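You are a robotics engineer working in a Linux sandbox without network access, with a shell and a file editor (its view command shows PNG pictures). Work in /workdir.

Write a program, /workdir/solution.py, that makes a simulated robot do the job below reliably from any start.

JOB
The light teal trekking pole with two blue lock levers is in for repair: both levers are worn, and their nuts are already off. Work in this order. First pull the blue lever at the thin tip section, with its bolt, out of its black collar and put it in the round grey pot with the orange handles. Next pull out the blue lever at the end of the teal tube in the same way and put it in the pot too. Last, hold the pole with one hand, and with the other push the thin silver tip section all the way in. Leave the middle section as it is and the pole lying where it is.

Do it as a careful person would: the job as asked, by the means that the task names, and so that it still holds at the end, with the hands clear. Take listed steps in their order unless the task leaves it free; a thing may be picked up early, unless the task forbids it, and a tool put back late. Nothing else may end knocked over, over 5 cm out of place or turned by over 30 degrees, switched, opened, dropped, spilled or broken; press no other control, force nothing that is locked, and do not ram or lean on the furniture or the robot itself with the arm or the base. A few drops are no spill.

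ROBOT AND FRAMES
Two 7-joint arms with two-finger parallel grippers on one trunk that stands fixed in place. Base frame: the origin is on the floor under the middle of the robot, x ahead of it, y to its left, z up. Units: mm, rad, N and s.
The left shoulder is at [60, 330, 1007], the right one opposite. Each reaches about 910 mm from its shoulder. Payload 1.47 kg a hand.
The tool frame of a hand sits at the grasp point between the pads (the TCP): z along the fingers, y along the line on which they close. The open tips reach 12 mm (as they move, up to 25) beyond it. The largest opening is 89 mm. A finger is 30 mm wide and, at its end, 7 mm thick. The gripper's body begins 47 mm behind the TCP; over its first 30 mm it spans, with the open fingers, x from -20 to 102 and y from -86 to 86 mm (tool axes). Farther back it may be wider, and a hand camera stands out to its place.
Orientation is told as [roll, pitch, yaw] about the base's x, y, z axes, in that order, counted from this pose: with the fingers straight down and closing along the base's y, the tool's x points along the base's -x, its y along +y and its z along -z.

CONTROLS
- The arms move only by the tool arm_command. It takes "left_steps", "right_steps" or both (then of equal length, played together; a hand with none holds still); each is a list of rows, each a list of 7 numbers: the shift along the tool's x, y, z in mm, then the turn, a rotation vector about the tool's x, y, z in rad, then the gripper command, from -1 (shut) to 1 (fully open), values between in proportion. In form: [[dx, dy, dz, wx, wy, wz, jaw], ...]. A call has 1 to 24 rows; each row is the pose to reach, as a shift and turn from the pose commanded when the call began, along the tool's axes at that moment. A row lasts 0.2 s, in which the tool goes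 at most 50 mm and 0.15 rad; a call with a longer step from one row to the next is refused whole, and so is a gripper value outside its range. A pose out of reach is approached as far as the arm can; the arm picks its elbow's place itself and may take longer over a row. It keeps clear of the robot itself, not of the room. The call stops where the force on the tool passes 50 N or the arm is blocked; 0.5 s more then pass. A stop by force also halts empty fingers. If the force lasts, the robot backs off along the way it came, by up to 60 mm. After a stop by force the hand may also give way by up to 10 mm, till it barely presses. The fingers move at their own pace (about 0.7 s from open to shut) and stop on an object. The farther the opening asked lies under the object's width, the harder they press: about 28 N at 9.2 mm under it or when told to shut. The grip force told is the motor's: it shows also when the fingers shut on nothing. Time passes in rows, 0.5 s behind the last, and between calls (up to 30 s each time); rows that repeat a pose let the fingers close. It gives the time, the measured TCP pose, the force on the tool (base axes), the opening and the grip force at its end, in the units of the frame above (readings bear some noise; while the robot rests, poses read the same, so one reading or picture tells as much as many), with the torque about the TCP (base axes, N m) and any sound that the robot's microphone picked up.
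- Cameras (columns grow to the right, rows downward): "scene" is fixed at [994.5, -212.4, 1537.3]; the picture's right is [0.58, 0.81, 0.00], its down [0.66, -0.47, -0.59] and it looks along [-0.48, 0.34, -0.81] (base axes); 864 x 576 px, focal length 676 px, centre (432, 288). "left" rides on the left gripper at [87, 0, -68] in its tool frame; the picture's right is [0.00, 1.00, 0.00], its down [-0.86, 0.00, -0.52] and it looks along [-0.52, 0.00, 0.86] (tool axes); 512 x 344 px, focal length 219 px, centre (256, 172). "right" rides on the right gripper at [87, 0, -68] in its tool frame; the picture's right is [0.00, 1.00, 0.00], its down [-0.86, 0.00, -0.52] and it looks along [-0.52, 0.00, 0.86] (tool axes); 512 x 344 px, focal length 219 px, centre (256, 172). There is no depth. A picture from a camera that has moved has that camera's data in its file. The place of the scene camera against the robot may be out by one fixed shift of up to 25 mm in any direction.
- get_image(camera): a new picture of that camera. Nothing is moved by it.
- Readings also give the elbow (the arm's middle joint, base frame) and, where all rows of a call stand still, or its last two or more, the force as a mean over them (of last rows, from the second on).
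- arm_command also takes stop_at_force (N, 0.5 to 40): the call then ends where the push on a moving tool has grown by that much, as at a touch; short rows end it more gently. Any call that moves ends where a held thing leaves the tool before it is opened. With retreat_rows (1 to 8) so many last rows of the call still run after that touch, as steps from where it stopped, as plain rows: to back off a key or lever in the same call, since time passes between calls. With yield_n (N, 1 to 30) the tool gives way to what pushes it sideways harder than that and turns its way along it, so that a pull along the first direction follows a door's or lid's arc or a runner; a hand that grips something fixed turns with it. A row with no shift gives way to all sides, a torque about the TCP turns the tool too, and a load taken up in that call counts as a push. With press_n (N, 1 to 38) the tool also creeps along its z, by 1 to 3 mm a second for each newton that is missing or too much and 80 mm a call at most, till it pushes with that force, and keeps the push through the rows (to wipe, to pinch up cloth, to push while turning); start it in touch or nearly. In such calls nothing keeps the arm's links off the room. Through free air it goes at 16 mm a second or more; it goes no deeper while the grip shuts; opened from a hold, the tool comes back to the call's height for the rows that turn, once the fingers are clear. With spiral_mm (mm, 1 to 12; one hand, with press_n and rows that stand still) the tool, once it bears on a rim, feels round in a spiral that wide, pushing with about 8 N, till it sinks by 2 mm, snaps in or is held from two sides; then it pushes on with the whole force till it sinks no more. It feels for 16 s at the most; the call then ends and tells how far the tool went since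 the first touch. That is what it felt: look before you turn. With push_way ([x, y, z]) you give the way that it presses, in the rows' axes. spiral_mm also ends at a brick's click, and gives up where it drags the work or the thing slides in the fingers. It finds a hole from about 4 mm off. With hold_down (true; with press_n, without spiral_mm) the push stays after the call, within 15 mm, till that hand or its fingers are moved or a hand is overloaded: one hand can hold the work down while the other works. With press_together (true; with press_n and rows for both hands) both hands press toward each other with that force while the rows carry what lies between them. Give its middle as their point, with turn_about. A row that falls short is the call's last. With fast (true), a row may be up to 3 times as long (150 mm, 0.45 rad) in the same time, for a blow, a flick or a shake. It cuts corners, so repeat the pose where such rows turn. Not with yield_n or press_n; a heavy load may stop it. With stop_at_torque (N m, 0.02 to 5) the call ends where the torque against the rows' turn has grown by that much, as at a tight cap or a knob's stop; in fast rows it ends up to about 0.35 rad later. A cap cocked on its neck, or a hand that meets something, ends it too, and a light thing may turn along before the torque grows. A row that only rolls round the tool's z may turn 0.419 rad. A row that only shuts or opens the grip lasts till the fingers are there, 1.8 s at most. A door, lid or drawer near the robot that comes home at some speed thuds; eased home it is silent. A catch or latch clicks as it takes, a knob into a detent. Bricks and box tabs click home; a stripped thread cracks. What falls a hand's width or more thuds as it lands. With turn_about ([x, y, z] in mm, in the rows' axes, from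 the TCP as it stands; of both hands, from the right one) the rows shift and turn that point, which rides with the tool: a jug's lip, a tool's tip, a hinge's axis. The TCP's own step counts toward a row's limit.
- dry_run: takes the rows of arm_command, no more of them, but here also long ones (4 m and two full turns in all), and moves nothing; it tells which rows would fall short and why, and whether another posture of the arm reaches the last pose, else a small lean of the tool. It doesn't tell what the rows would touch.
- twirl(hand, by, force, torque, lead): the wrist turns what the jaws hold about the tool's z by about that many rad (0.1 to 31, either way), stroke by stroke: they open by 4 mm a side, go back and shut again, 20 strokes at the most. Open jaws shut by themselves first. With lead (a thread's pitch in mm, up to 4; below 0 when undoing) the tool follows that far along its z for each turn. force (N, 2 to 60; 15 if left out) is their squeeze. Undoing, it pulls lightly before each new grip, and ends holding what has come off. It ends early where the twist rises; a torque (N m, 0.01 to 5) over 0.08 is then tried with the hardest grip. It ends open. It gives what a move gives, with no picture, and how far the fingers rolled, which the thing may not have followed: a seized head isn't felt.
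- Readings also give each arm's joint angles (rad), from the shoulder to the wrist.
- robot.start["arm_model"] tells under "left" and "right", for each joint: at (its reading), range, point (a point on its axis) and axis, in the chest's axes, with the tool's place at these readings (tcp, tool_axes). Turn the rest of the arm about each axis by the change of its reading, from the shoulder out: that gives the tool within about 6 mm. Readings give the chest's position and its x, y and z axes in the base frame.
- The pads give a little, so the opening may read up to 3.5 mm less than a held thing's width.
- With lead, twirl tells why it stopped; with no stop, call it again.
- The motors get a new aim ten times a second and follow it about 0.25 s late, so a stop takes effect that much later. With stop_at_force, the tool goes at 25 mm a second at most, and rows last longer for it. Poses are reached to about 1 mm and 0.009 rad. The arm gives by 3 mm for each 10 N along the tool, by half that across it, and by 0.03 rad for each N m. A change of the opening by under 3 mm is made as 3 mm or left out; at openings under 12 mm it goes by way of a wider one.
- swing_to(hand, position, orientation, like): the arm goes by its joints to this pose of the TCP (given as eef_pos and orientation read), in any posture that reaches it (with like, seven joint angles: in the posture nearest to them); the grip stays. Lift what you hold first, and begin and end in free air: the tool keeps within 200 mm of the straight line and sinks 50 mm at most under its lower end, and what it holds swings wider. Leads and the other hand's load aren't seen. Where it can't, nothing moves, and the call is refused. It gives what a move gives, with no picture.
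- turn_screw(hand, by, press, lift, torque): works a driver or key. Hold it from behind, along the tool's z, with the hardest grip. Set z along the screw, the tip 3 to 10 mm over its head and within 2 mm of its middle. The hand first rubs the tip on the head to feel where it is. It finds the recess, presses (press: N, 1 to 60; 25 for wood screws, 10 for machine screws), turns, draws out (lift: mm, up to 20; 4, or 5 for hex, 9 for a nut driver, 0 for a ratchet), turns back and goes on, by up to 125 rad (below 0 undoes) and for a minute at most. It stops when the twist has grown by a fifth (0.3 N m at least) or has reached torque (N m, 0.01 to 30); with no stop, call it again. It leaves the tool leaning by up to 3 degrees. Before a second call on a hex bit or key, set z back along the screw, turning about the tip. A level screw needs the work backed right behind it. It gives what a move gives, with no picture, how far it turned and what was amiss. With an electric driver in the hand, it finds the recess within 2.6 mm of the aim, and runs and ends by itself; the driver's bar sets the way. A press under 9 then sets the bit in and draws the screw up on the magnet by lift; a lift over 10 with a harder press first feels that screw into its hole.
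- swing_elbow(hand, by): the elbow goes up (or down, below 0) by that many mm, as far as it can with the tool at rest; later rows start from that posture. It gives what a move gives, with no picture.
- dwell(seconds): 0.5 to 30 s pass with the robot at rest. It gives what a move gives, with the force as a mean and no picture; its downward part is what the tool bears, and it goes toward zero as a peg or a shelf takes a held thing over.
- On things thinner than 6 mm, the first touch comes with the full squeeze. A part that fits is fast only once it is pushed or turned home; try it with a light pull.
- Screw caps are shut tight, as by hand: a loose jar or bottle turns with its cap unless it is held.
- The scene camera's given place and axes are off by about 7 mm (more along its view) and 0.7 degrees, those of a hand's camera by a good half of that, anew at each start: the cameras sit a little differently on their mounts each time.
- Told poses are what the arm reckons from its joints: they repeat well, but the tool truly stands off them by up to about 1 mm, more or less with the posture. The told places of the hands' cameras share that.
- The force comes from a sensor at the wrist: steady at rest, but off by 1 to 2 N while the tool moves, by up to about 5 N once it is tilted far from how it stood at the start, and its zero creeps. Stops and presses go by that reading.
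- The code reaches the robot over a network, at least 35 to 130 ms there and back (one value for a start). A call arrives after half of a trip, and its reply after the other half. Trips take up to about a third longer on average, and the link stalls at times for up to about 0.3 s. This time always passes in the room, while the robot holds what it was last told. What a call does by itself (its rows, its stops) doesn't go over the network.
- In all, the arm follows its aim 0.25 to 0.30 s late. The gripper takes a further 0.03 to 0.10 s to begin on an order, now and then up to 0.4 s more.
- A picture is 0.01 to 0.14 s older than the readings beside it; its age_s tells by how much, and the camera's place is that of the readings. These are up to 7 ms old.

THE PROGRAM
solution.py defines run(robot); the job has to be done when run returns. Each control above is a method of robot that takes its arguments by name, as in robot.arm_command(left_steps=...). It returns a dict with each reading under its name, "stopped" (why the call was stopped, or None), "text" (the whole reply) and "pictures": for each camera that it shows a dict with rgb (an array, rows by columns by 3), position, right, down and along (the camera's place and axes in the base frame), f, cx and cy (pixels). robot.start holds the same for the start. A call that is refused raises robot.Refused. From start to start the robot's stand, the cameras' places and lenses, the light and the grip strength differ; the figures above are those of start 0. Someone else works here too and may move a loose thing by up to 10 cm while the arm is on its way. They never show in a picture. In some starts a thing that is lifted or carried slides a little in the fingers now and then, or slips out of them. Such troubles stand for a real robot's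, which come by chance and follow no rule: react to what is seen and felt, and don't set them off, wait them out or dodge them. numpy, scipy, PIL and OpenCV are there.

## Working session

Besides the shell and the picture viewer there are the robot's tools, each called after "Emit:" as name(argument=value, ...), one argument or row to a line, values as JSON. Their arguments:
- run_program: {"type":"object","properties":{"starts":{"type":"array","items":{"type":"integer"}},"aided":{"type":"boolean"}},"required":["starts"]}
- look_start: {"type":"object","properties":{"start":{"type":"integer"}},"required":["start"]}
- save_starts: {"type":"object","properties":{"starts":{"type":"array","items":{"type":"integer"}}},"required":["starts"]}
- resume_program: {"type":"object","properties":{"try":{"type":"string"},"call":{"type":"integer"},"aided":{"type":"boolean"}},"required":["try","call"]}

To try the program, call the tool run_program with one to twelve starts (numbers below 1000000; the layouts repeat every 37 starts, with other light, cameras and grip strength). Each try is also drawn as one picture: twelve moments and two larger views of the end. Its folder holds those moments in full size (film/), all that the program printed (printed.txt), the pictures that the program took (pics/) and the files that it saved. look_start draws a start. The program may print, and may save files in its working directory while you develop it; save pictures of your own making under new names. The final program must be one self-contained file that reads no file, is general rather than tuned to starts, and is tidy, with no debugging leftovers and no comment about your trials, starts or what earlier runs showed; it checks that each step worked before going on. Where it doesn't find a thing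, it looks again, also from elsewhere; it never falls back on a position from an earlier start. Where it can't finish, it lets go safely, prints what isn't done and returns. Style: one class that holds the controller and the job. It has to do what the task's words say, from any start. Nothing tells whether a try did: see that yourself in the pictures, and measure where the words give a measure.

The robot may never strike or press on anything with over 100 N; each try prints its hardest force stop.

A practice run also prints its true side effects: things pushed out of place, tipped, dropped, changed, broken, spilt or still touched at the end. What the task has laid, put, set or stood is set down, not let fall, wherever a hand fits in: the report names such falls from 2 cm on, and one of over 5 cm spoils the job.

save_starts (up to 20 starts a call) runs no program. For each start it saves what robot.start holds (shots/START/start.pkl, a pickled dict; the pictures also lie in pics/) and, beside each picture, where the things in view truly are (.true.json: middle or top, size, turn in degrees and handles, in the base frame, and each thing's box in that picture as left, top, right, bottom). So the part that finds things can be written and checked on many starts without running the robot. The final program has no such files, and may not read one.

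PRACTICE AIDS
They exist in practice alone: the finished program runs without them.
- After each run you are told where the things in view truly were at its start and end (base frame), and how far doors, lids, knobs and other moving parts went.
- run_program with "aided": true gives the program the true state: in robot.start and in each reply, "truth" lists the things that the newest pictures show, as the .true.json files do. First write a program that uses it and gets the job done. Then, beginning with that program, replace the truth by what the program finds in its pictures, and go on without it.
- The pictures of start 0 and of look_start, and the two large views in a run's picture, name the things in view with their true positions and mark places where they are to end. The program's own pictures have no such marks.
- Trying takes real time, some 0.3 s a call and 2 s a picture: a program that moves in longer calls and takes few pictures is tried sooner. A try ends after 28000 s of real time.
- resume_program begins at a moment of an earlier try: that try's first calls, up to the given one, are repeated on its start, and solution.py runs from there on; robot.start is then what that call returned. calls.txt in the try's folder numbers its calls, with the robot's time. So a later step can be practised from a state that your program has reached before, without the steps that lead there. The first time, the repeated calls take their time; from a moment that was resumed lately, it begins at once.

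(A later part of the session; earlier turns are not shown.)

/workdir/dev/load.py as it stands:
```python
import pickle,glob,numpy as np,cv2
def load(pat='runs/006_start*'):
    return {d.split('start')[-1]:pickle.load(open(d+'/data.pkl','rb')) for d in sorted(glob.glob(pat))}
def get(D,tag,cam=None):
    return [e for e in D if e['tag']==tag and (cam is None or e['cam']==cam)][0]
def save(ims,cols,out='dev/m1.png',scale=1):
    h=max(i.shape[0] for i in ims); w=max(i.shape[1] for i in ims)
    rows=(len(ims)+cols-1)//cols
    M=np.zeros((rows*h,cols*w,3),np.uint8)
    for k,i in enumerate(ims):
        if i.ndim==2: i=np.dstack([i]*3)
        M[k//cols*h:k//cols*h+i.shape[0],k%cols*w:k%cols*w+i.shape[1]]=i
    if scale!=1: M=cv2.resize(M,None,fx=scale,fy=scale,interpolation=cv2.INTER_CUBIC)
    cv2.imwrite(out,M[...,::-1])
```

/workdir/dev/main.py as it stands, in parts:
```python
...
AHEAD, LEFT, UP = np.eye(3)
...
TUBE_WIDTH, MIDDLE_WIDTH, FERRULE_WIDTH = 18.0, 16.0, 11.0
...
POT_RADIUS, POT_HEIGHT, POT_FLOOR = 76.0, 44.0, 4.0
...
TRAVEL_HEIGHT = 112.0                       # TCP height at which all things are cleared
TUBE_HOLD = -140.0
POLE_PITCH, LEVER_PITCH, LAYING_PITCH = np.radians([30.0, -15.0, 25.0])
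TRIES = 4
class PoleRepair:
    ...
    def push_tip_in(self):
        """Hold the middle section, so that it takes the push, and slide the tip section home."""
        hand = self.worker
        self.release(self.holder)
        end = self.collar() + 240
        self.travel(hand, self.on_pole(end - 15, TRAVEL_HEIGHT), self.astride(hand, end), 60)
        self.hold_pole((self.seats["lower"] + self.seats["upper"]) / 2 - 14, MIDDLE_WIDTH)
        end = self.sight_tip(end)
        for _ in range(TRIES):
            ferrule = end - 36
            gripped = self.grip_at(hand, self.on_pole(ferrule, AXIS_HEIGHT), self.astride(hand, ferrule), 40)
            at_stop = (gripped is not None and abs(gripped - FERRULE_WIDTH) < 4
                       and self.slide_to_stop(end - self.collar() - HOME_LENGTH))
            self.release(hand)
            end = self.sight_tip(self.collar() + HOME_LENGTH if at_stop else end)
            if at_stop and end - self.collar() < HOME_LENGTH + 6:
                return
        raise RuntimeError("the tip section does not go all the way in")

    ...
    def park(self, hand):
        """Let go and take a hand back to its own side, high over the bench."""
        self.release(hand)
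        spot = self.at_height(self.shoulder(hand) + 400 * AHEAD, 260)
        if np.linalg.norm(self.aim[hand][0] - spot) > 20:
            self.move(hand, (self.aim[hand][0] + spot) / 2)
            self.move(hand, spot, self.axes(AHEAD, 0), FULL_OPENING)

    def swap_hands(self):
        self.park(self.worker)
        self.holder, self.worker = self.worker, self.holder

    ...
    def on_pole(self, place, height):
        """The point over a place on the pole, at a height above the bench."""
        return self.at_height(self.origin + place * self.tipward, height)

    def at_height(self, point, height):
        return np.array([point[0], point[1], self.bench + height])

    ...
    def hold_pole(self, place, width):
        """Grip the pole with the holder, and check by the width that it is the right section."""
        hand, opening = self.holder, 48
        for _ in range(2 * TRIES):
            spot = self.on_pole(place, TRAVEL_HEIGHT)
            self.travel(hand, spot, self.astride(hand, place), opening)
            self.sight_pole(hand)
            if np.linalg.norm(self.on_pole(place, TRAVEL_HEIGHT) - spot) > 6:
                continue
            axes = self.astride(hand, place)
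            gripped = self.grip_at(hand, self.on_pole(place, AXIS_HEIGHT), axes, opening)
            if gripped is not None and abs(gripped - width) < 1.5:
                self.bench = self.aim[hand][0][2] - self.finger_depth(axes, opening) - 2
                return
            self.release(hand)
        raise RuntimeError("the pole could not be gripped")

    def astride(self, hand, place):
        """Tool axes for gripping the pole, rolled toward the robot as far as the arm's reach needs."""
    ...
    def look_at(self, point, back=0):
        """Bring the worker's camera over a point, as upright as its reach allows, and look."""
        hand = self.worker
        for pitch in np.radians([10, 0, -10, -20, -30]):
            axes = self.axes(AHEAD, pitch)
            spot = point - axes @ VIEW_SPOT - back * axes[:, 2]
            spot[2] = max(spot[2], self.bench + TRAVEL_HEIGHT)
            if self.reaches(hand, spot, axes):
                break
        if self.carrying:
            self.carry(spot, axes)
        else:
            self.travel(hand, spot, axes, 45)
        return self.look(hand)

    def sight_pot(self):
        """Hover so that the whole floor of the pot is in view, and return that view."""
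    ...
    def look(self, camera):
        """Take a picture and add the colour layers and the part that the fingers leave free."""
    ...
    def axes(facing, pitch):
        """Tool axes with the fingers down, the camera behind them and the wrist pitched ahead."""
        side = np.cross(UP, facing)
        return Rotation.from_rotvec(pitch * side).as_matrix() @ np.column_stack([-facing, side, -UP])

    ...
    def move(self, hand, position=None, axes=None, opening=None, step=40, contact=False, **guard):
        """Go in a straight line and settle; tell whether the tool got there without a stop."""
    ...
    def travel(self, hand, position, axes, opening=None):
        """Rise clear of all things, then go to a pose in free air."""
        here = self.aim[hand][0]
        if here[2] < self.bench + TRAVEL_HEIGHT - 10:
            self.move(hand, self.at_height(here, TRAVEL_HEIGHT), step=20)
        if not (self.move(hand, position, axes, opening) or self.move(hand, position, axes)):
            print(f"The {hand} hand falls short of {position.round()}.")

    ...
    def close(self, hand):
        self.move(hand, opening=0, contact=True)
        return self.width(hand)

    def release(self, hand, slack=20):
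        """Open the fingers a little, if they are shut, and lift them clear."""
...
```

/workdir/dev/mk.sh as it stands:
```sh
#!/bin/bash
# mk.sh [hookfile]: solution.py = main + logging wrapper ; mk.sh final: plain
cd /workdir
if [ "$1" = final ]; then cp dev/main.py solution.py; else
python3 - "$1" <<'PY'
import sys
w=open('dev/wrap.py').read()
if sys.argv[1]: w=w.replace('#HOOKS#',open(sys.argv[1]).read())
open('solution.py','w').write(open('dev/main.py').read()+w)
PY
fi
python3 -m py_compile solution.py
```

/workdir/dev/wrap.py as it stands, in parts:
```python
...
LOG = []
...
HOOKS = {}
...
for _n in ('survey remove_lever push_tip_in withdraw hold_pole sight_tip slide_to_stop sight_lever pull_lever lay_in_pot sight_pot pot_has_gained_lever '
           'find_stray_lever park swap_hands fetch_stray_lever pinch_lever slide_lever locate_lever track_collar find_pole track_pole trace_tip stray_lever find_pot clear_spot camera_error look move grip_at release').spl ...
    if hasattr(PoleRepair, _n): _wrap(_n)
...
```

View /workdir/runs/014_start106/film.png

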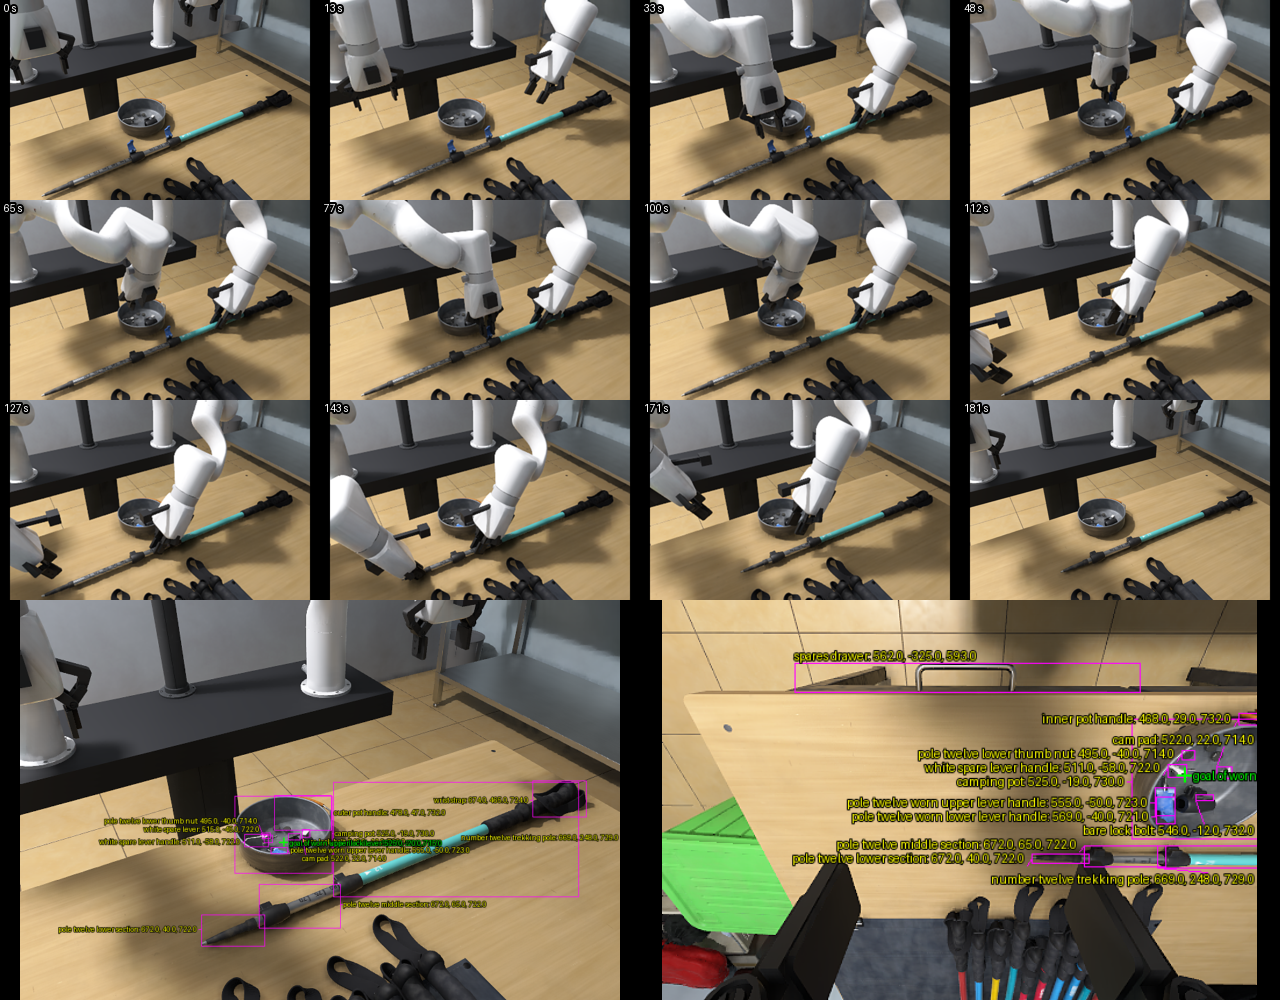

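```bash
cd /workdir && cut -c1-170 runs/014_start106/log.txt | head -170
```

```text
survey() -> None
  move(left,[ 490  170 1000],R[  0. -12.   0.],89.0) -> True | t2 at [490.2, 170.2, 1000.3] F[0.1, -0.4, 0.0] w88.7 
  move(right,[ 490 -170 1000],R[  0. -12.   0.],89.0) -> True | t4 at [490.1, -170.1, 999.8] F[0.1, -0.3, -0.4] w88.7 
  look(left) -> view #0
  look(right) -> view #1
  look(scene) -> view #2
  find_pole((view,view,view)) -> True | o[658.3  33.7 737.9] dir17 bench 728.3 seats {'upper': 22, 'lower': 140}
  find_pot(view) -> True | pot [514.3 -11.3 732.3]
  move(right,[ 488.3 -259.2  860.3],R[0. 0. 1.],89.0) -> True | t6 at [487.9, -259.6, 860.3] F[0.2, -0.1, -0.2] w88.7 
  look(right) -> view #3
  camera_error(view,[ 487.9 -259.6  860.3],R[-0.  0.  1.],88.7) -> [-2.  -1.8 10.5]
  move(left,[479.4 260.7 860.3],R[0. 0. 1.],89.0) -> True | t9 at [479.5, 261.2, 860.1] F[0.3, 0.0, 0.1] w88.7 
  look(left) -> view #4
  camera_error(view,[479.5 261.2 860.1],R[-0. -0.  1.],88.7) -> [-3.5 -1.4 11.2]
remove_lever(lower) -> None
  hold_pole(-140.0,18.0) -> None
    move(left,[655.9 173.7 840.3],R[ 0. 30. 91.],48) -> True | t13 at [655.5, 174.0, 839.8] F[0.6, 0.0, -0.1] w48.1 
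    look(left) -> view #5
    track_pole(view) -> True | o[670.2  43.7 742.3] dir-4 bench 728.3 seats {'upper': 22, 'lower': 140}
    move(left,[670.7 183.7 840.3],R[ 0. 30. 90.],48) -> True | t15 at [670.5, 184.1, 839.6] F[0.6, -0.2, 0.2] w48.1 
    look(left) -> view #6
    track_pole(view) -> True | o[671.4  44.5 742.3] dir-1 bench 728.3 seats {'upper': 22, 'lower': 140}
    grip_at(left,[671.6 184.5 742.3],R[ 0. 30. 90.],48) -> 18.0
      move(left,[671.6 184.5 840.3],R[ 0. 30. 90.],48) -> True | t16 at [670.7, 184.9, 839.4] F[0.7, 0.0, 0.2] w48.1 
      move(left,[671.6 184.5 771. ])step=5 stop_at_force=4 -> True | t20 at [671.1, 184.6, 770.4] F[0.4, -0.2, 0.2] w48.1 
      move(left,[671.6 184.5 732. ])step=2 stop_at_force=2.5 -> False | t25 at [671.9, 184.9, 735.4] F[0.4, -0.1, 0.6] w48.1 stopped in row 21 (left hand): the force on t
      move(left,[671.6 184.5 738.4]) -> True | t27 at [671.2, 184.1, 738.6] F[0.4, -0.1, 0.3] w48.1 
      move(left)opening=0 contact=True -> True | t28 at [671.1, 184.1, 738.5] F[0.1, -0.3, 0.5] w18.0 
  sight_lever(lower) -> True
    locate_lever(lower,232.0,0) -> (147.5,-22.6)
      move(right,[646.2 -95.9 939.7],R[  0. -15.  -0.],45) -> True | t31 at [646.2, -95.9, 938.8] F[0.6, -0.2, -0.5] w45.2 
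      look(right) -> view #7
      track_pole(view) -> True | o[670.8  34.2 721.7] dir-4 bench 707.7 seats {'upper': 22, 'lower': 140}
    locate_lever(lower,112.0) -> (143.1,-22.8)
      move(right,[ 645.3 -113.3  819.7],R[ -0. -15.  -0.],45) -> True | t33 at [644.9, -113.6, 819.1] F[0.5, -0.1, -0.1] w45.2 
      look(right) -> view #8
      track_pole(view) -> True | o[671.8  29.  721.7] dir-8 bench 707.7 seats {'upper': 22, 'lower': 148}
  pull_lever(lower) -> None
    move(right,[ 641.6 -113.8  800.3],R[  0. -15.  -0.]) -> True | t35 at [641.1, -114.5, 800.4] F[0.0, 0.5, -0.5] w45.2 
    move(right,[ 641.6 -113.8  760.3])step=4 stop_at_force=4 -> True | t38 at [641.3, -114.3, 760.8] F[0.7, 0.1, -0.5] w45.2 
    move(right)opening=0 contact=True -> True | t40 at [641.3, -114.1, 760.5] F[0.0, 1.1, -0.7] w19.1 
    move(right,[ 641.6 -113.8  790.3])step=3 stop_at_force=35 -> True | t43 at [641.8, -114.3, 790.4] F[0.1, 0.0, -0.2] w19.1 heard: pop
    move(right,[ 641.6 -113.8  819.7],R[  0. -15.  -0.])step=20 -> True | t45 at [642.0, -114.4, 819.6] F[0.1, 0.2, -0.8] w19.1 
  lay_in_pot(True) -> True
    sight_pot() -> view
      move(right,[569.5 -11.3 849.5],R[ 0. 10.  0.])step=20 -> True | t48 at [568.9, -11.5, 849.4] F[0.1, -0.4, -0.3] w19.1 
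      look(right) -> view #9
      find_pot(view)near=[514.3 -11.3 732.3] -> True | pot [521.8 -20.3 711.7]
      move(right,[577.  -20.3 828.9],R[ 0. 10.  0.])step=20 -> True | t50 at [576.9, -20.9, 828.3] F[-0.1, -0.1, 0.0] w19.1 
      look(right) -> view #10
      find_pot(view)near=[521.8 -20.3 711.7] -> True | pot [523.3 -20.3 711.7]
    clear_spot(view,True) -> ([550.3 -44.3 819.7],R[ 0. 25.  0.])
    move(right,[550.3 -44.3 819.7],R[ 0. 25.  0.])step=20 -> True | t52 at [549.9, -45.1, 819.8] F[-0.3, -0.6, -0.4] w19.1 
    look(right) -> view #11
    find_pot(view)near=[523.3 -20.3 711.7] -> True | pot [521.8 -20.3 711.7]
    move(right,[550.3 -44.3 726.7])step=2 stop_at_force=2.5 -> False | t61 at [550.4, -44.4, 756.9] F[-0.3, -0.6, 0.0] w18.8 stopped in row 13 (right hand): the force on 
    release(right)slack=7 -> None
      move(right)opening=25.8 -> True | t62 at [550.4, -44.5, 756.9] F[-0.1, -0.5, 0.0] w26.1 
      move(right,[550.4 -44.4 819.7])step=15 -> True | t65 at [550.5, -44.5, 819.3] F[-0.1, -0.3, 0.0] w26.1 
  pot_has_gained_lever() -> True | area 559
    sight_pot() -> view
      move(right,[578.5 -20.3 828.9],R[ 0. 10.  0.],45) -> True | t66 at [578.4, -20.9, 829.3] F[-0.1, 0.1, 0.2] w45.2 
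      look(right) -> view #12
      find_pot(view)near=[523.3 -20.3 711.7] -> True | pot [526.3 -20.3 711.7]
remove_lever(upper) -> None
  sight_lever(upper) -> True
    locate_lever(upper,232.0,0) -> (25.2,-22.7)
      move(right,[646.6   6.9 939.7],R[  0. -15.  -0.],45) -> True | t69 at [647.1, 6.3, 939.9] F[0.2, 0.3, -0.5] w45.2 
      look(right) -> view #13
      track_pole(view) -> True | o[670.8  33.4 721.7] dir-5 bench 707.7 seats {'upper': 22, 'lower': 143}
    locate_lever(upper,112.0) -> (26.7,-23.4)
      move(right,[645.6   8.3 819.7],R[  0. -15.  -0.],45) -> True | t71 at [645.5, 7.5, 819.3] F[0.2, 0.5, -0.2] w45.2 
      look(right) -> view #14
      track_pole(view) -> True | o[671.5  33.3 721.7] dir-12 bench 707.7 seats {'upper': 25, 'lower': 143}
  pull_lever(upper) -> None
    move(right,[641.5   7.  800.3],R[  0. -15.  -1.]) -> True | t72 at [641.6, 6.3, 799.9] F[0.5, 0.6, -0.5] w45.2 
    move(right,[641.5   7.  760.3])step=4 stop_at_force=4 -> True | t76 at [641.4, 6.1, 760.7] F[0.7, 0.1, -0.3] w45.2 
    move(right)opening=0 contact=True -> True | t78 at [641.0, 6.6, 761.2] F[-0.7, 2.6, -0.4] w19.1 
    move(right,[641.5   7.  790.3])step=3 stop_at_force=35 -> True | t81 at [641.4, 5.9, 790.0] F[-0.3, 0.5, -0.2] w19.1 heard: pop
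    move(right,[641.5   7.  819.7],R[  0. -15.  -1.])step=20 -> True | t82 at [641.9, 6.5, 819.6] F[0.3, 0.3, -0.6] w19.1 
  lay_in_pot(True) -> True
    sight_pot() -> view
      move(right,[581.5 -20.3 828.9],R[ 0. 10.  0.])step=20 -> True | t84 at [581.5, -20.7, 829.1] F[-0.2, 0.2, -0.2] w19.1 
      look(right) -> view #15
      find_pot(view)near=[526.3 -20.3 711.7] -> True | pot [526.3 -20.3 711.7]
    clear_spot(view,True) -> ([550.3 -47.3 819.7],R[ 0. 25. 15.])
    move(right,[550.3 -47.3 819.7],R[ 0. 25. 15.])step=20 -> True | t87 at [550.1, -47.8, 819.7] F[0.5, -0.8, 0.1] w18.8 
    look(right) -> view #16
    find_pot(view)near=[526.3 -20.3 711.7] -> True | pot [521.8 -21.8 711.7]
    move(right,[550.3 -47.3 726.7])step=2 stop_at_force=2.5 -> False | t96 at [550.3, -47.6, 757.0] F[0.3, -0.6, 0.1] w18.8 stopped in row 12 (right hand): the force on t
    release(right)slack=7 -> None
      move(right)opening=25.8 -> True | t97 at [550.3, -47.6, 757.0] F[0.3, -0.7, 0.2] w26.1 
      move(right,[550.3 -47.6 819.7])step=15 -> True | t100 at [550.2, -47.9, 819.3] F[0.4, -0.6, -0.3] w26.1 
  pot_has_gained_lever() -> True | area 1142
    sight_pot() -> view
      move(right,[581.5 -20.3 828.9],R[ 0. 10.  0.],45) -> True | t102 at [581.2, -21.0, 829.1] F[0.2, -0.3, -0.2] w45.2 
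      look(right) -> view #17
      find_pot(view)near=[526.3 -20.3 711.7] -> True | pot [526.3 -20.3 711.7]
push_tip_in() -> None
  release(left) -> None
    move(left)opening=38.0 -> True | t104 at [671.4, 184.3, 738.2] F[0.4, -0.2, 0.4] w37.7 
    move(left,[671.6 184.5 819.7])step=15 -> True | t106 at [671.3, 183.9, 819.4] F[1.0, 0.0, 0.2] w37.7 
  move(right,[ 666.9 -348.8  819.7],R[  0.  30. -91.],60) -> True | t110 at [666.4, -349.2, 818.1] F[-0.4, -0.1, -0.5] w60.0 
  hold_pole(70.9,16.0) -> None
    move(left,[670.7 -37.6 819.7],R[ 0. 30. 89.],48) -> True | t112 at [670.2, -38.0, 819.0] F[0.6, -0.3, 0.4] w47.6 
    look(left) -> view #18
    track_pole(view) -> True | o[671.7  33.2 721.7] dir-3 bench 707.7 seats {'upper': 27, 'lower': 143}
    grip_at(left,[671.5 -37.7 721.7],R[ 0. 30. 90.],48) -> 15.9
      move(left,[671.5 -37.7 819.7],R[ 0. 30. 90.],48) -> True | t114 at [670.9, -38.3, 819.2] F[0.6, -0.1, 0.4] w47.6 
      move(left,[671.5 -37.7 750.4])step=5 stop_at_force=4 -> True | t118 at [671.7, -38.2, 750.6] F[0.6, -0.1, 0.6] w47.6 
      move(left,[671.5 -37.7 711.4])step=2 stop_at_force=2.5 -> False | t121 at [671.2, -38.3, 735.3] F[0.5, -0.4, 1.4] w47.6 stopped in row 10 (left hand): the force on 
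      move(left,[671.5 -37.7 738.3]) -> True | t122 at [671.6, -37.2, 738.1] F[0.7, -0.1, 0.1] w47.6 
      move(left)opening=0 contact=True -> True | t124 at [671.6, -37.2, 738.1] F[0.9, -0.2, 0.1] w15.9 
  sight_tip(397.1) -> 398.1
    move(right,[ 670.5 -348.9  819.6],R[  0.  30. -90.],60) -> True | t126 at [671.0, -349.2, 819.7] F[-0.2, 0.0, -0.4] w60.0 
    look(right) -> view #19
    trace_tip(view,397.1) -> 398.1 | o[671.5  33.2 721.6] dir-1 bench 707.6 seats {'upper': 27, 'lower': 143}
    track_collar(view) -> None | o[671.5  33.2 721.6] dir-1 bench 707.6 seats {'upper': 27, 'lower': 143}
  grip_at(right,[ 671.3 -328.9  721.6],R[  0.  30. -90.],40) -> 10.4
    move(right,[ 671.3 -328.9  819.6],R[  0.  30. -90.],40) -> True | t127 at [671.2, -329.1, 819.3] F[0.3, 0.0, -0.3] w40.0 
    move(right,[ 671.3 -328.9  750.3])step=5 stop_at_force=4 -> True | t131 at [671.6, -329.1, 750.4] F[0.1, -0.1, 0.3] w40.0 
    move(right,[ 671.3 -328.9  711.3])step=2 stop_at_force=2.5 -> False | t134 at [671.9, -329.1, 736.4] F[-0.6, -0.4, 0.2] w40.0 stopped in row 9 (right hand): the force
    move(right,[ 671.3 -328.9  739.4]) -> True | t135 at [670.7, -328.7, 739.6] F[0.2, -0.1, -0.2] w40.0 
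    move(right)opening=0 contact=True -> True | t137 at [670.8, -328.7, 739.5] F[0.0, 0.0, -0.4] w10.4 
  slide_to_stop(151.0) -> True
    move(right,[ 671.4 -192.9  739.4])step=5 stop_at_force=20 -> True | t145 at [671.7, -194.7, 740.2] F[1.0, -2.8, -0.4] w10.4 
    move(right,[ 671.4 -189.9  739.4])step=3 contact=True -> True | t147 at [671.7, -191.6, 740.2] F[0.5, -2.9, 0.1] w10.4 
    move(right,[ 671.4 -186.9  739.4])step=3 contact=True -> True | t148 at [671.6, -188.9, 740.1] F[-0.2, -2.7, 0.0] w10.4 
    move(right,[ 671.4 -183.9  739.4])step=3 contact=True -> True | t150 at [671.7, -186.0, 740.2] F[0.4, -2.8, -0.5] w10.4 
    move(right,[ 671.4 -180.9  739.4])step=3 contact=True -> True | t151 at [671.7, -182.9, 740.1] F[0.6, -2.5, 0.2] w10.4 
    move(right,[ 671.4 -177.9  739.4])step=3 contact=True -> True | t153 at [671.6, -179.5, 740.2] F[0.3, -2.5, -0.1] w10.4 
    move(right,[ 671.4 -174.9  739.4])step=3 contact=True -> True | t154 at [671.5, -176.7, 740.4] F[-0.3, -4.0, 0.0] w10.4 
    move(right,[ 671.4 -171.9  739.4])step=3 contact=True -> True | t156 at [672.3, -176.0, 740.3] F[-0.7, -5.6, 1.4] w10.4 
    move(right,[ 671.4 -168.9  739.4])step=3 contact=True -> True | t157 at [673.0, -174.4, 740.1] F[-0.2, -7.9, 2.0] w10.4 
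    move(right,[ 671.4 -176.9  739.4])step=3 contact=True -> True | t159 at [671.3, -177.3, 740.1] F[0.5, -0.6, 1.8] w10.4 
  release(right) -> None
    move(right)opening=30.4 -> True | t160 at [671.1, -176.8, 739.6] F[-0.2, 0.1, 0.0] w30.7 
    move(right,[ 671.4 -176.9  819.6])step=15 -> True | t163 at [670.4, -177.2, 819.6] F[-0.6, 0.1, -0.4] w30.7 
  sight_tip(247.1) -> 247.1
    move(right,[ 671.4 -198.9  819.6],R[  0.  30. -90.],60) -> True | t164 at [670.6, -198.6, 819.6] F[0.1, -0.3, -0.6] w59.7 
    look(right) -> view #20
    trace_tip(view,247.1) -> 247.1 | o[671.5  33.2 721.6] dir-2 bench 707.6 seats {'upper': 27, 'lower': 143}
    track_collar(view) -> None | o[671.5  33.2 721.6] dir-2 bench 707.6 seats {'upper': 27, 'lower': 143}
withdraw() -> None
  release(right) -> None
  release(left) -> None
    move(left)opening=35.9 -> True | t166 at [671.9, -36.8, 738.3] F[1.1, 0.1, 0.1] w35.1 
    move(left,[671.5 -37.7 819.6])step=15 -> True | t169 at [671.9, -37.1, 819.6] F[0.9, -0.1, 0.4] w35.1 
  park(right) -> None
    release(right) -> None
    move(right,[ 565.7 -264.5  893.6]) -> True | t171 at [564.6, -264.4, 893.3] F[-0.4, 0.0, -0.7] w59.7 
    move(right,[ 460.  -330.1  967.6],R[0. 0. 0.],89.0) -> True | t175 at [459.3, -330.4, 967.0] F[0.1, -0.3, 0.2] w88.7 
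  park(left) -> None
    release(left) -> None
    move(left,[565.7 146.1 893.6]) -> True | t177 at [565.7, 145.8, 893.1] F[0.7, 0.0, 0.2] w35.1 
    move(left,[460.  329.9 967.6],R[0. 0. 0.],89.0) -> True | t181 at [460.4, 330.9, 967.7] F[0.6, 0.3, -0.2] w88.7 
```

```bash
cd /workdir && cat dev/t_spot.py; grep -n "lay_in_pot" -A14 runs/013_start50/log.txt | cut -c1-190 | grep -v "find_pot\|sight_pot"
```

```text
from rl import *
spy('clear_spot')
ims=[]
run=sys.argv[1]
for i in map(int,sys.argv[2:]):
    J,v=at(run,i); J.find_pot(v,near=J.pot); pos,ax=J.clear_spot(v,True); L=J.L
    k=3
    im=cv2.resize(np.dstack([np.clip(np.exp(L['light'])*1.5,0,255).astype(np.uint8)]*3),None,fx=k,fy=k)
    cl=cv2.resize(np.dstack([np.clip(L['clutter']*400,0,255).astype(np.uint8)]*3),None,fx=k,fy=k)
    f=L['facing']; turn=np.array([f[:2],np.cross(UP,f)[:2]])
    for p in L['spot']+L['outline']@turn:
        for m in(im,cl): cv2.circle(m,(int((p[1]+80)*k),int((p[0]+80)*k)),1,(255,0,0),-1)
    ims+=[v['rgb'],im,cl,at(run,i+1)[1]['rgb']]
save(ims,4,scale=0.8)
68:  lay_in_pot(False) -> True
70-      move(right,[527.4 -17.7 831.4],R[ 0. 10.  0.])step=20 -> True | t90 at [527.2, -17.9, 831.0] F[0.2, -0.6, 0.3] w20.4 
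71-      look(right) -> view #10
73-    clear_spot(view,False) -> ([503.7 -52.2 820.1],R[  0.   0. -45.])
74-    move(right,[503.7 -52.2 820.1],R[  0.   0. -45.])step=20 -> True | t93 at [503.9, -52.3, 819.7] F[0.0, -0.3, -0.4] w20.4 
75-    look(right) -> view #11
77-    move(right,[503.7 -52.2 727.1])step=2 stop_at_force=2.5 -> False | t104 at [503.9, -52.3, 737.7] F[0.2, -0.4, 0.4] w20.4 stopped in row 23 (right hand): the force on the tool changed 
78-    release(right)slack=7 -> None
79-      move(right)opening=27.4 -> True | t106 at [503.9, -52.3, 737.7] F[0.0, -0.5, 0.0] w27.6 
80-      move(right,[503.9 -52.3 820.1])step=15 -> True | t108 at [503.9, -52.2, 820.0] F[-0.3, -0.4, 0.1] w27.6 
81-  pot_has_gained_lever() -> True | area 569
--
170:  lay_in_pot(False) -> True
172-      move(left,[530.4 -20.7 829.3],R[ 0. 10.  0.])step=20 -> True | t201 at [531.0, -19.9, 829.1] F[0.2, 0.0, 0.0] w20.4 
173-      look(left) -> view #24
175-    clear_spot(view,False) -> ([497.7 -46.2 819.9],R[  0.   0. -15.])
176-    move(left,[497.7 -46.2 819.9],R[  0.   0. -15.])step=20 -> True | t204 at [497.7, -45.8, 820.0] F[0.0, -0.1, 0.1] w20.4 
177-    look(left) -> view #25
179-    move(left,[497.7 -46.2 726.9])step=2 stop_at_force=2.5 -> False | t213 at [498.8, -46.1, 754.5] F[0.3, 0.0, 0.4] w20.4 stopped in row 14 (left hand): the force on the tool changed by
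180-    release(left)slack=7 -> None
181-      move(left)opening=27.4 -> True | t214 at [498.7, -46.2, 754.5] F[0.2, 0.0, 0.2] w27.6 
182-      move(left,[498.8 -46.1 819.9])step=15 -> True | t216 at [497.8, -46.1, 819.9] F[0.1, -0.1, 0.0] w27.6 
183-  pot_has_gained_lever() -> True | area 891
```

```bash
cd /workdir && cat dev/rl.py && sed -i 's/J.clear_spot(v,True)/J.clear_spot(v,STAND)/; s/^run=sys.argv\[1\]/run=sys.argv[1]; STAND=not os.environ.get("LY")/; s/^from rl import \*/from rl import *\nimport os/' dev/t_spot.py && LY=1 python3 dev/t_spot.py 013_start50 10 24
```

```text
"""replay helper: J,v = at(rundir, index)"""
import sys; sys.path.insert(0,'dev')
from load import save
import pickle, glob, numpy as np, cv2, main, inspect, textwrap
from main import *
np.set_printoptions(precision=1,suppress=True,linewidth=200)
ST=pickle.load(open('shots/0/start.pkl','rb'))
class Fake:
    Refused=KeyError
    def __init__(s): s.start=ST
    def get_image(s,camera): return dict(pictures={camera:s.pic})
_c={}
def data(run):
    if run not in _c: _c[run]=pickle.load(open(run+'/data.pkl','rb'))
    return _c[run]
def at(run,i):
    e=data(run)[i]; J=PoleRepair(Fake()); vars(J).update(pickle.loads(pickle.dumps(e['state']))); J.reading=e['read']
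    p=dict(e['pic'])
    if e['cam'] in HANDS: p['position']=p['position']-J.pose(e['cam'])[1]@J.camera_shift[e['cam']]
    J.robot.pic=p
    return J,J.look(e['cam'])
def spy(name):
    """make method store its locals in self.L at return"""
    f=getattr(PoleRepair,name)
    def g(self,*a,**k):
        def tr(frame,ev,arg):
            if frame.f_code is f.__code__ and ev=='return': self.L=dict(frame.f_locals)
        sys.setprofile(tr)
        try: return f(self,*a,**k)
        finally: sys.setprofile(None)
    setattr(PoleRepair,name,g)Traceback (most recent call last):
  File "/workdir/dev/t_spot.py", line 7, in <module>
    J,v=at(run,i); J.find_pot(v,near=J.pot); pos,ax=J.clear_spot(v,STAND); L=J.L
        ~~^^^^^^^
  File "/workdir/dev/rl.py", line 17, in at
    e=data(run)[i]; J=PoleRepair(Fake()); vars(J).update(pickle.loads(pickle.dumps(e['state']))); J.reading=e['read']
      ~~~~^^^^^
  File "/workdir/dev/rl.py", line 14, in data
    if run not in _c: _c[run]=pickle.load(open(run+'/data.pkl','rb'))
                                          ~~~~^^^^^^^^^^^^^^^^^^^^^^
FileNotFoundError: [Errno 2] No such file or directory: '013_start50/data.pkl'
```

```bash
cd /workdir && LY=1 python3 dev/t_spot.py runs/013_start50 10 24; cat dev/load.py | tail -15
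```

```text
import pickle,glob,numpy as np,cv2
def load(pat='runs/006_start*'):
    return {d.split('start')[-1]:pickle.load(open(d+'/data.pkl','rb')) for d in sorted(glob.glob(pat))}
def get(D,tag,cam=None):
    return [e for e in D if e['tag']==tag and (cam is None or e['cam']==cam)][0]
def save(ims,cols,out='dev/m1.png',scale=1):
    h=max(i.shape[0] for i in ims); w=max(i.shape[1] for i in ims)
    rows=(len(ims)+cols-1)//cols
    M=np.zeros((rows*h,cols*w,3),np.uint8)
    for k,i in enumerate(ims):
        if i.ndim==2: i=np.dstack([i]*3)
        M[k//cols*h:k//cols*h+i.shape[0],k%cols*w:k%cols*w+i.shape[1]]=i
    if scale!=1: M=cv2.resize(M,None,fx=scale,fy=scale,interpolation=cv2.INTER_CUBIC)
    cv2.imwrite(out,M[...,::-1])
```

View /workdir/dev/m1.png

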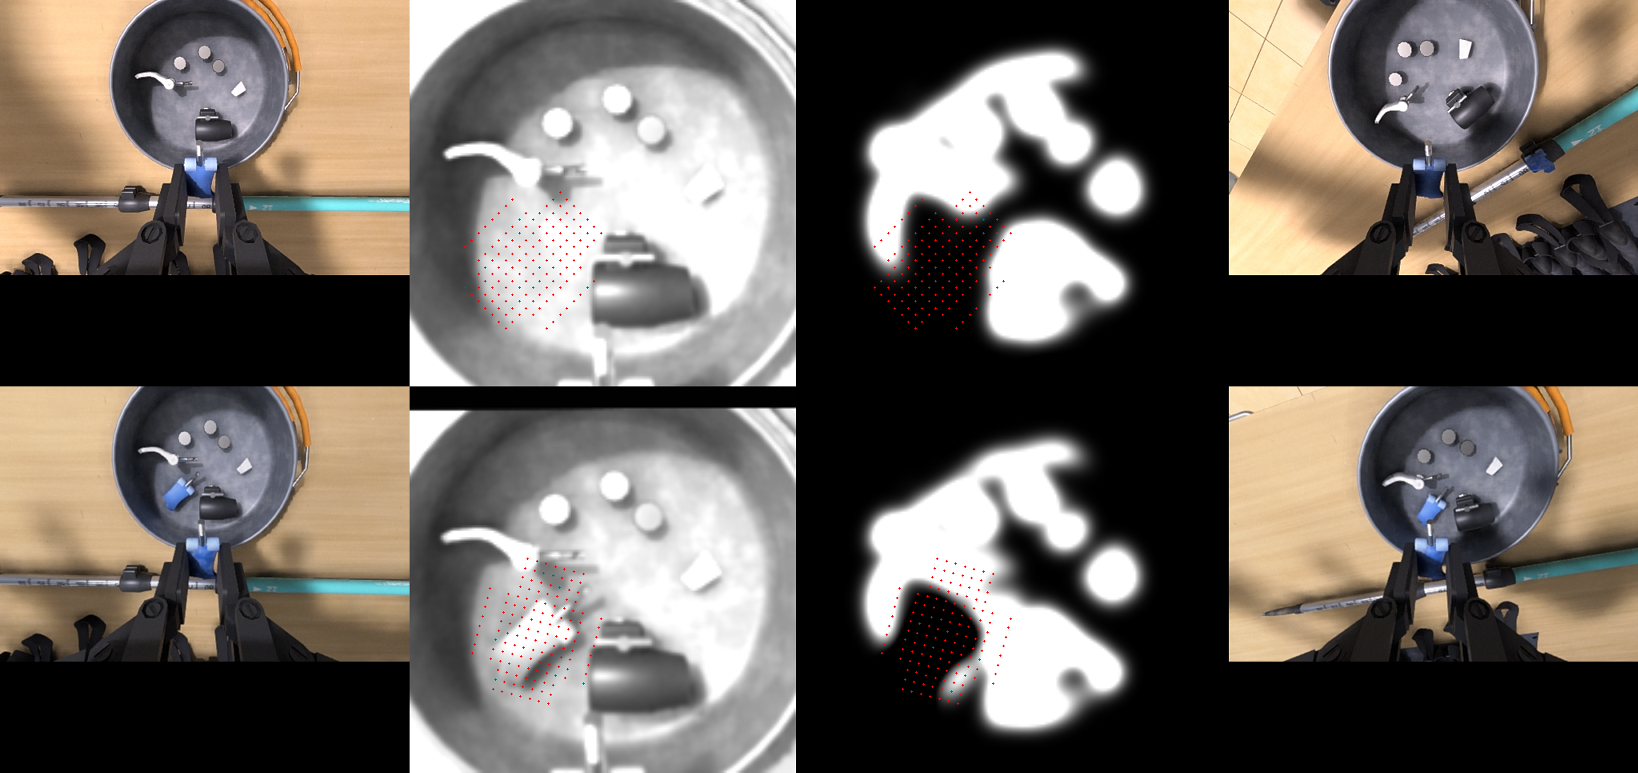

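```bash
cd /workdir && python3 - <<'E'
s=open('dev/main.py').read()
s=s.replace('''    def swap_hands(self):
''','''    def give_way(self, hand, position):
        """Park a hand that stands too near to where the other one is going."""
        if np.linalg.norm((self.aim[hand][0] - position)[:2]) < HAND_SPACING:
            self.park(hand)

    def swap_hands(self):
''')
s=s.replace('''TUBE_HOLD = -140.0
''','''HAND_SPACING = 160.0                        # between the TCPs
TUBE_HOLD = -140.0
''')
s=s.replace('''            spot = self.on_pole(place, TRAVEL_HEIGHT)
            self.travel(hand, spot, self.astride(hand, place), opening)
''','''            spot = self.on_pole(place, TRAVEL_HEIGHT)
            self.give_way(self.worker, spot)
            self.travel(hand, spot, self.astride(hand, place), opening)
''')
s=s.replace('''        hand = self.worker
        for _ in range(2):
            arrived''','''        hand = self.worker
        self.give_way(self.holder, position)
        for _ in range(2):
            arrived''')
s=s.replace('''        else:
            self.travel(hand, spot, axes, 45)
        return self.look(hand)''','''        else:
            self.give_way(self.holder, spot)
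            self.travel(hand, spot, axes, 45)
        return self.look(hand)''')
open('dev/main.py','w').write(s)
E
cat > dev/h_move.py <<'E'
# really displaces the pot or the pole after the survey, and leaves the belief as it was
def _scn(self, n): return int(abs(self.robot.start['pictures']['scene']['position'][0]) * 10) % n
S = dict(done=False)
def _drag_pot(self, d):
    h = self.worker; keep = self.pot.copy()
    self.hold_pole(TUBE_HOLD, TUBE_WIDTH); self.park(self.holder); self.sight_pot()
    rim = self.at_height(self.pot - 74 * LEFT, TRAVEL_HEIGHT); ax = self.axes(AHEAD, 0)
    self.travel(h, rim, ax, 30)
    self.move(h, self.at_height(rim, 56), step=5, stop_at_force=5); self.close(h)
    self.move(h, self.aim[h][0] + d, step=5); self.release(h, slack=25); self.park(h)
    self.pot = self.at_height(keep, POT_FLOOR)
def _drag_pole(self, d, turn):
    h = self.holder
    self.hold_pole(TUBE_HOLD, TUBE_WIDTH)
    self.move(h, self.aim[h][0] + d + 2 * UP, Rotation.from_rotvec(np.radians(turn) * UP).as_matrix() @ self.aim[h][1], step=4); self.park(h)
def _post_survey(self, r):
    k = SCEN(self); print('** SHIFT', k); LOG.append('** SHIFT %s' % (k,))
    if k[0] == 'pot': _drag_pot(self, np.array(k[1], float))
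    else: _drag_pole(self, np.array(k[1], float), k[2])
    LOG.append('** SHIFT done')
HOOKS['post_survey'] = _post_survey
E
(cat dev/h_move.py; echo "SCEN = lambda self: [('pot',(0,100,0)),('pot',(0,-100,0)),('pot',(45,85,0))][_scn(self,3)]") > dev/h_tmp.py; sed -i "s/'find_stray_lever park/'give_way find_stray_lever park/" dev/wrap.py; dev/mk.sh dev/h_tmp.py
python3 - <<'E'
import pickle
for s in range(0,37):
    try:
        p=pickle.load(open(f'/workdir/shots/{s}/start.pkl','rb'))['pictures']['scene']['position']; print(s,int(abs(p[0])*10)%3,end=' | ')
    except Exception as e: pass
E
python3 - <<'E'
import json,glob
for s in range(0,37):
    for f in glob.glob(f'/workdir/shots/{s}/pics/*scene.true.json'):
        t=json.load(open(f))
        t=t if isinstance(t,list) else t.get('things',t)
        for x in t:
            if isinstance(x,dict) and x.get('name')=='camping pot': print(s,x.get('middle')[:2],end=' | ')
E
```

```text
0 0 | 1 0 | 2 0 | 3 0 | 4 2 | 5 0 | 6 0 | 7 2 | 8 1 | 9 2 | 10 0 | 11 2 | 12 0 | 13 0 | 14 0 | 15 1 | 16 0 | 17 1 | 18 2 | 19 2 | 20 0 | 21 0 | 22 0 | 23 0 | 24 0 | 25 1 | 26 1 | 27 0 | 28 0 | 29 0 | 30 0 | 31 0 | 32 1 | 33 2 | 34 0 | 35 1 | 36 1 | Traceback (most recent call last):
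  File "<stdin>", line 7, in <module>
TypeError: 'NoneType' object is not subscriptable
```

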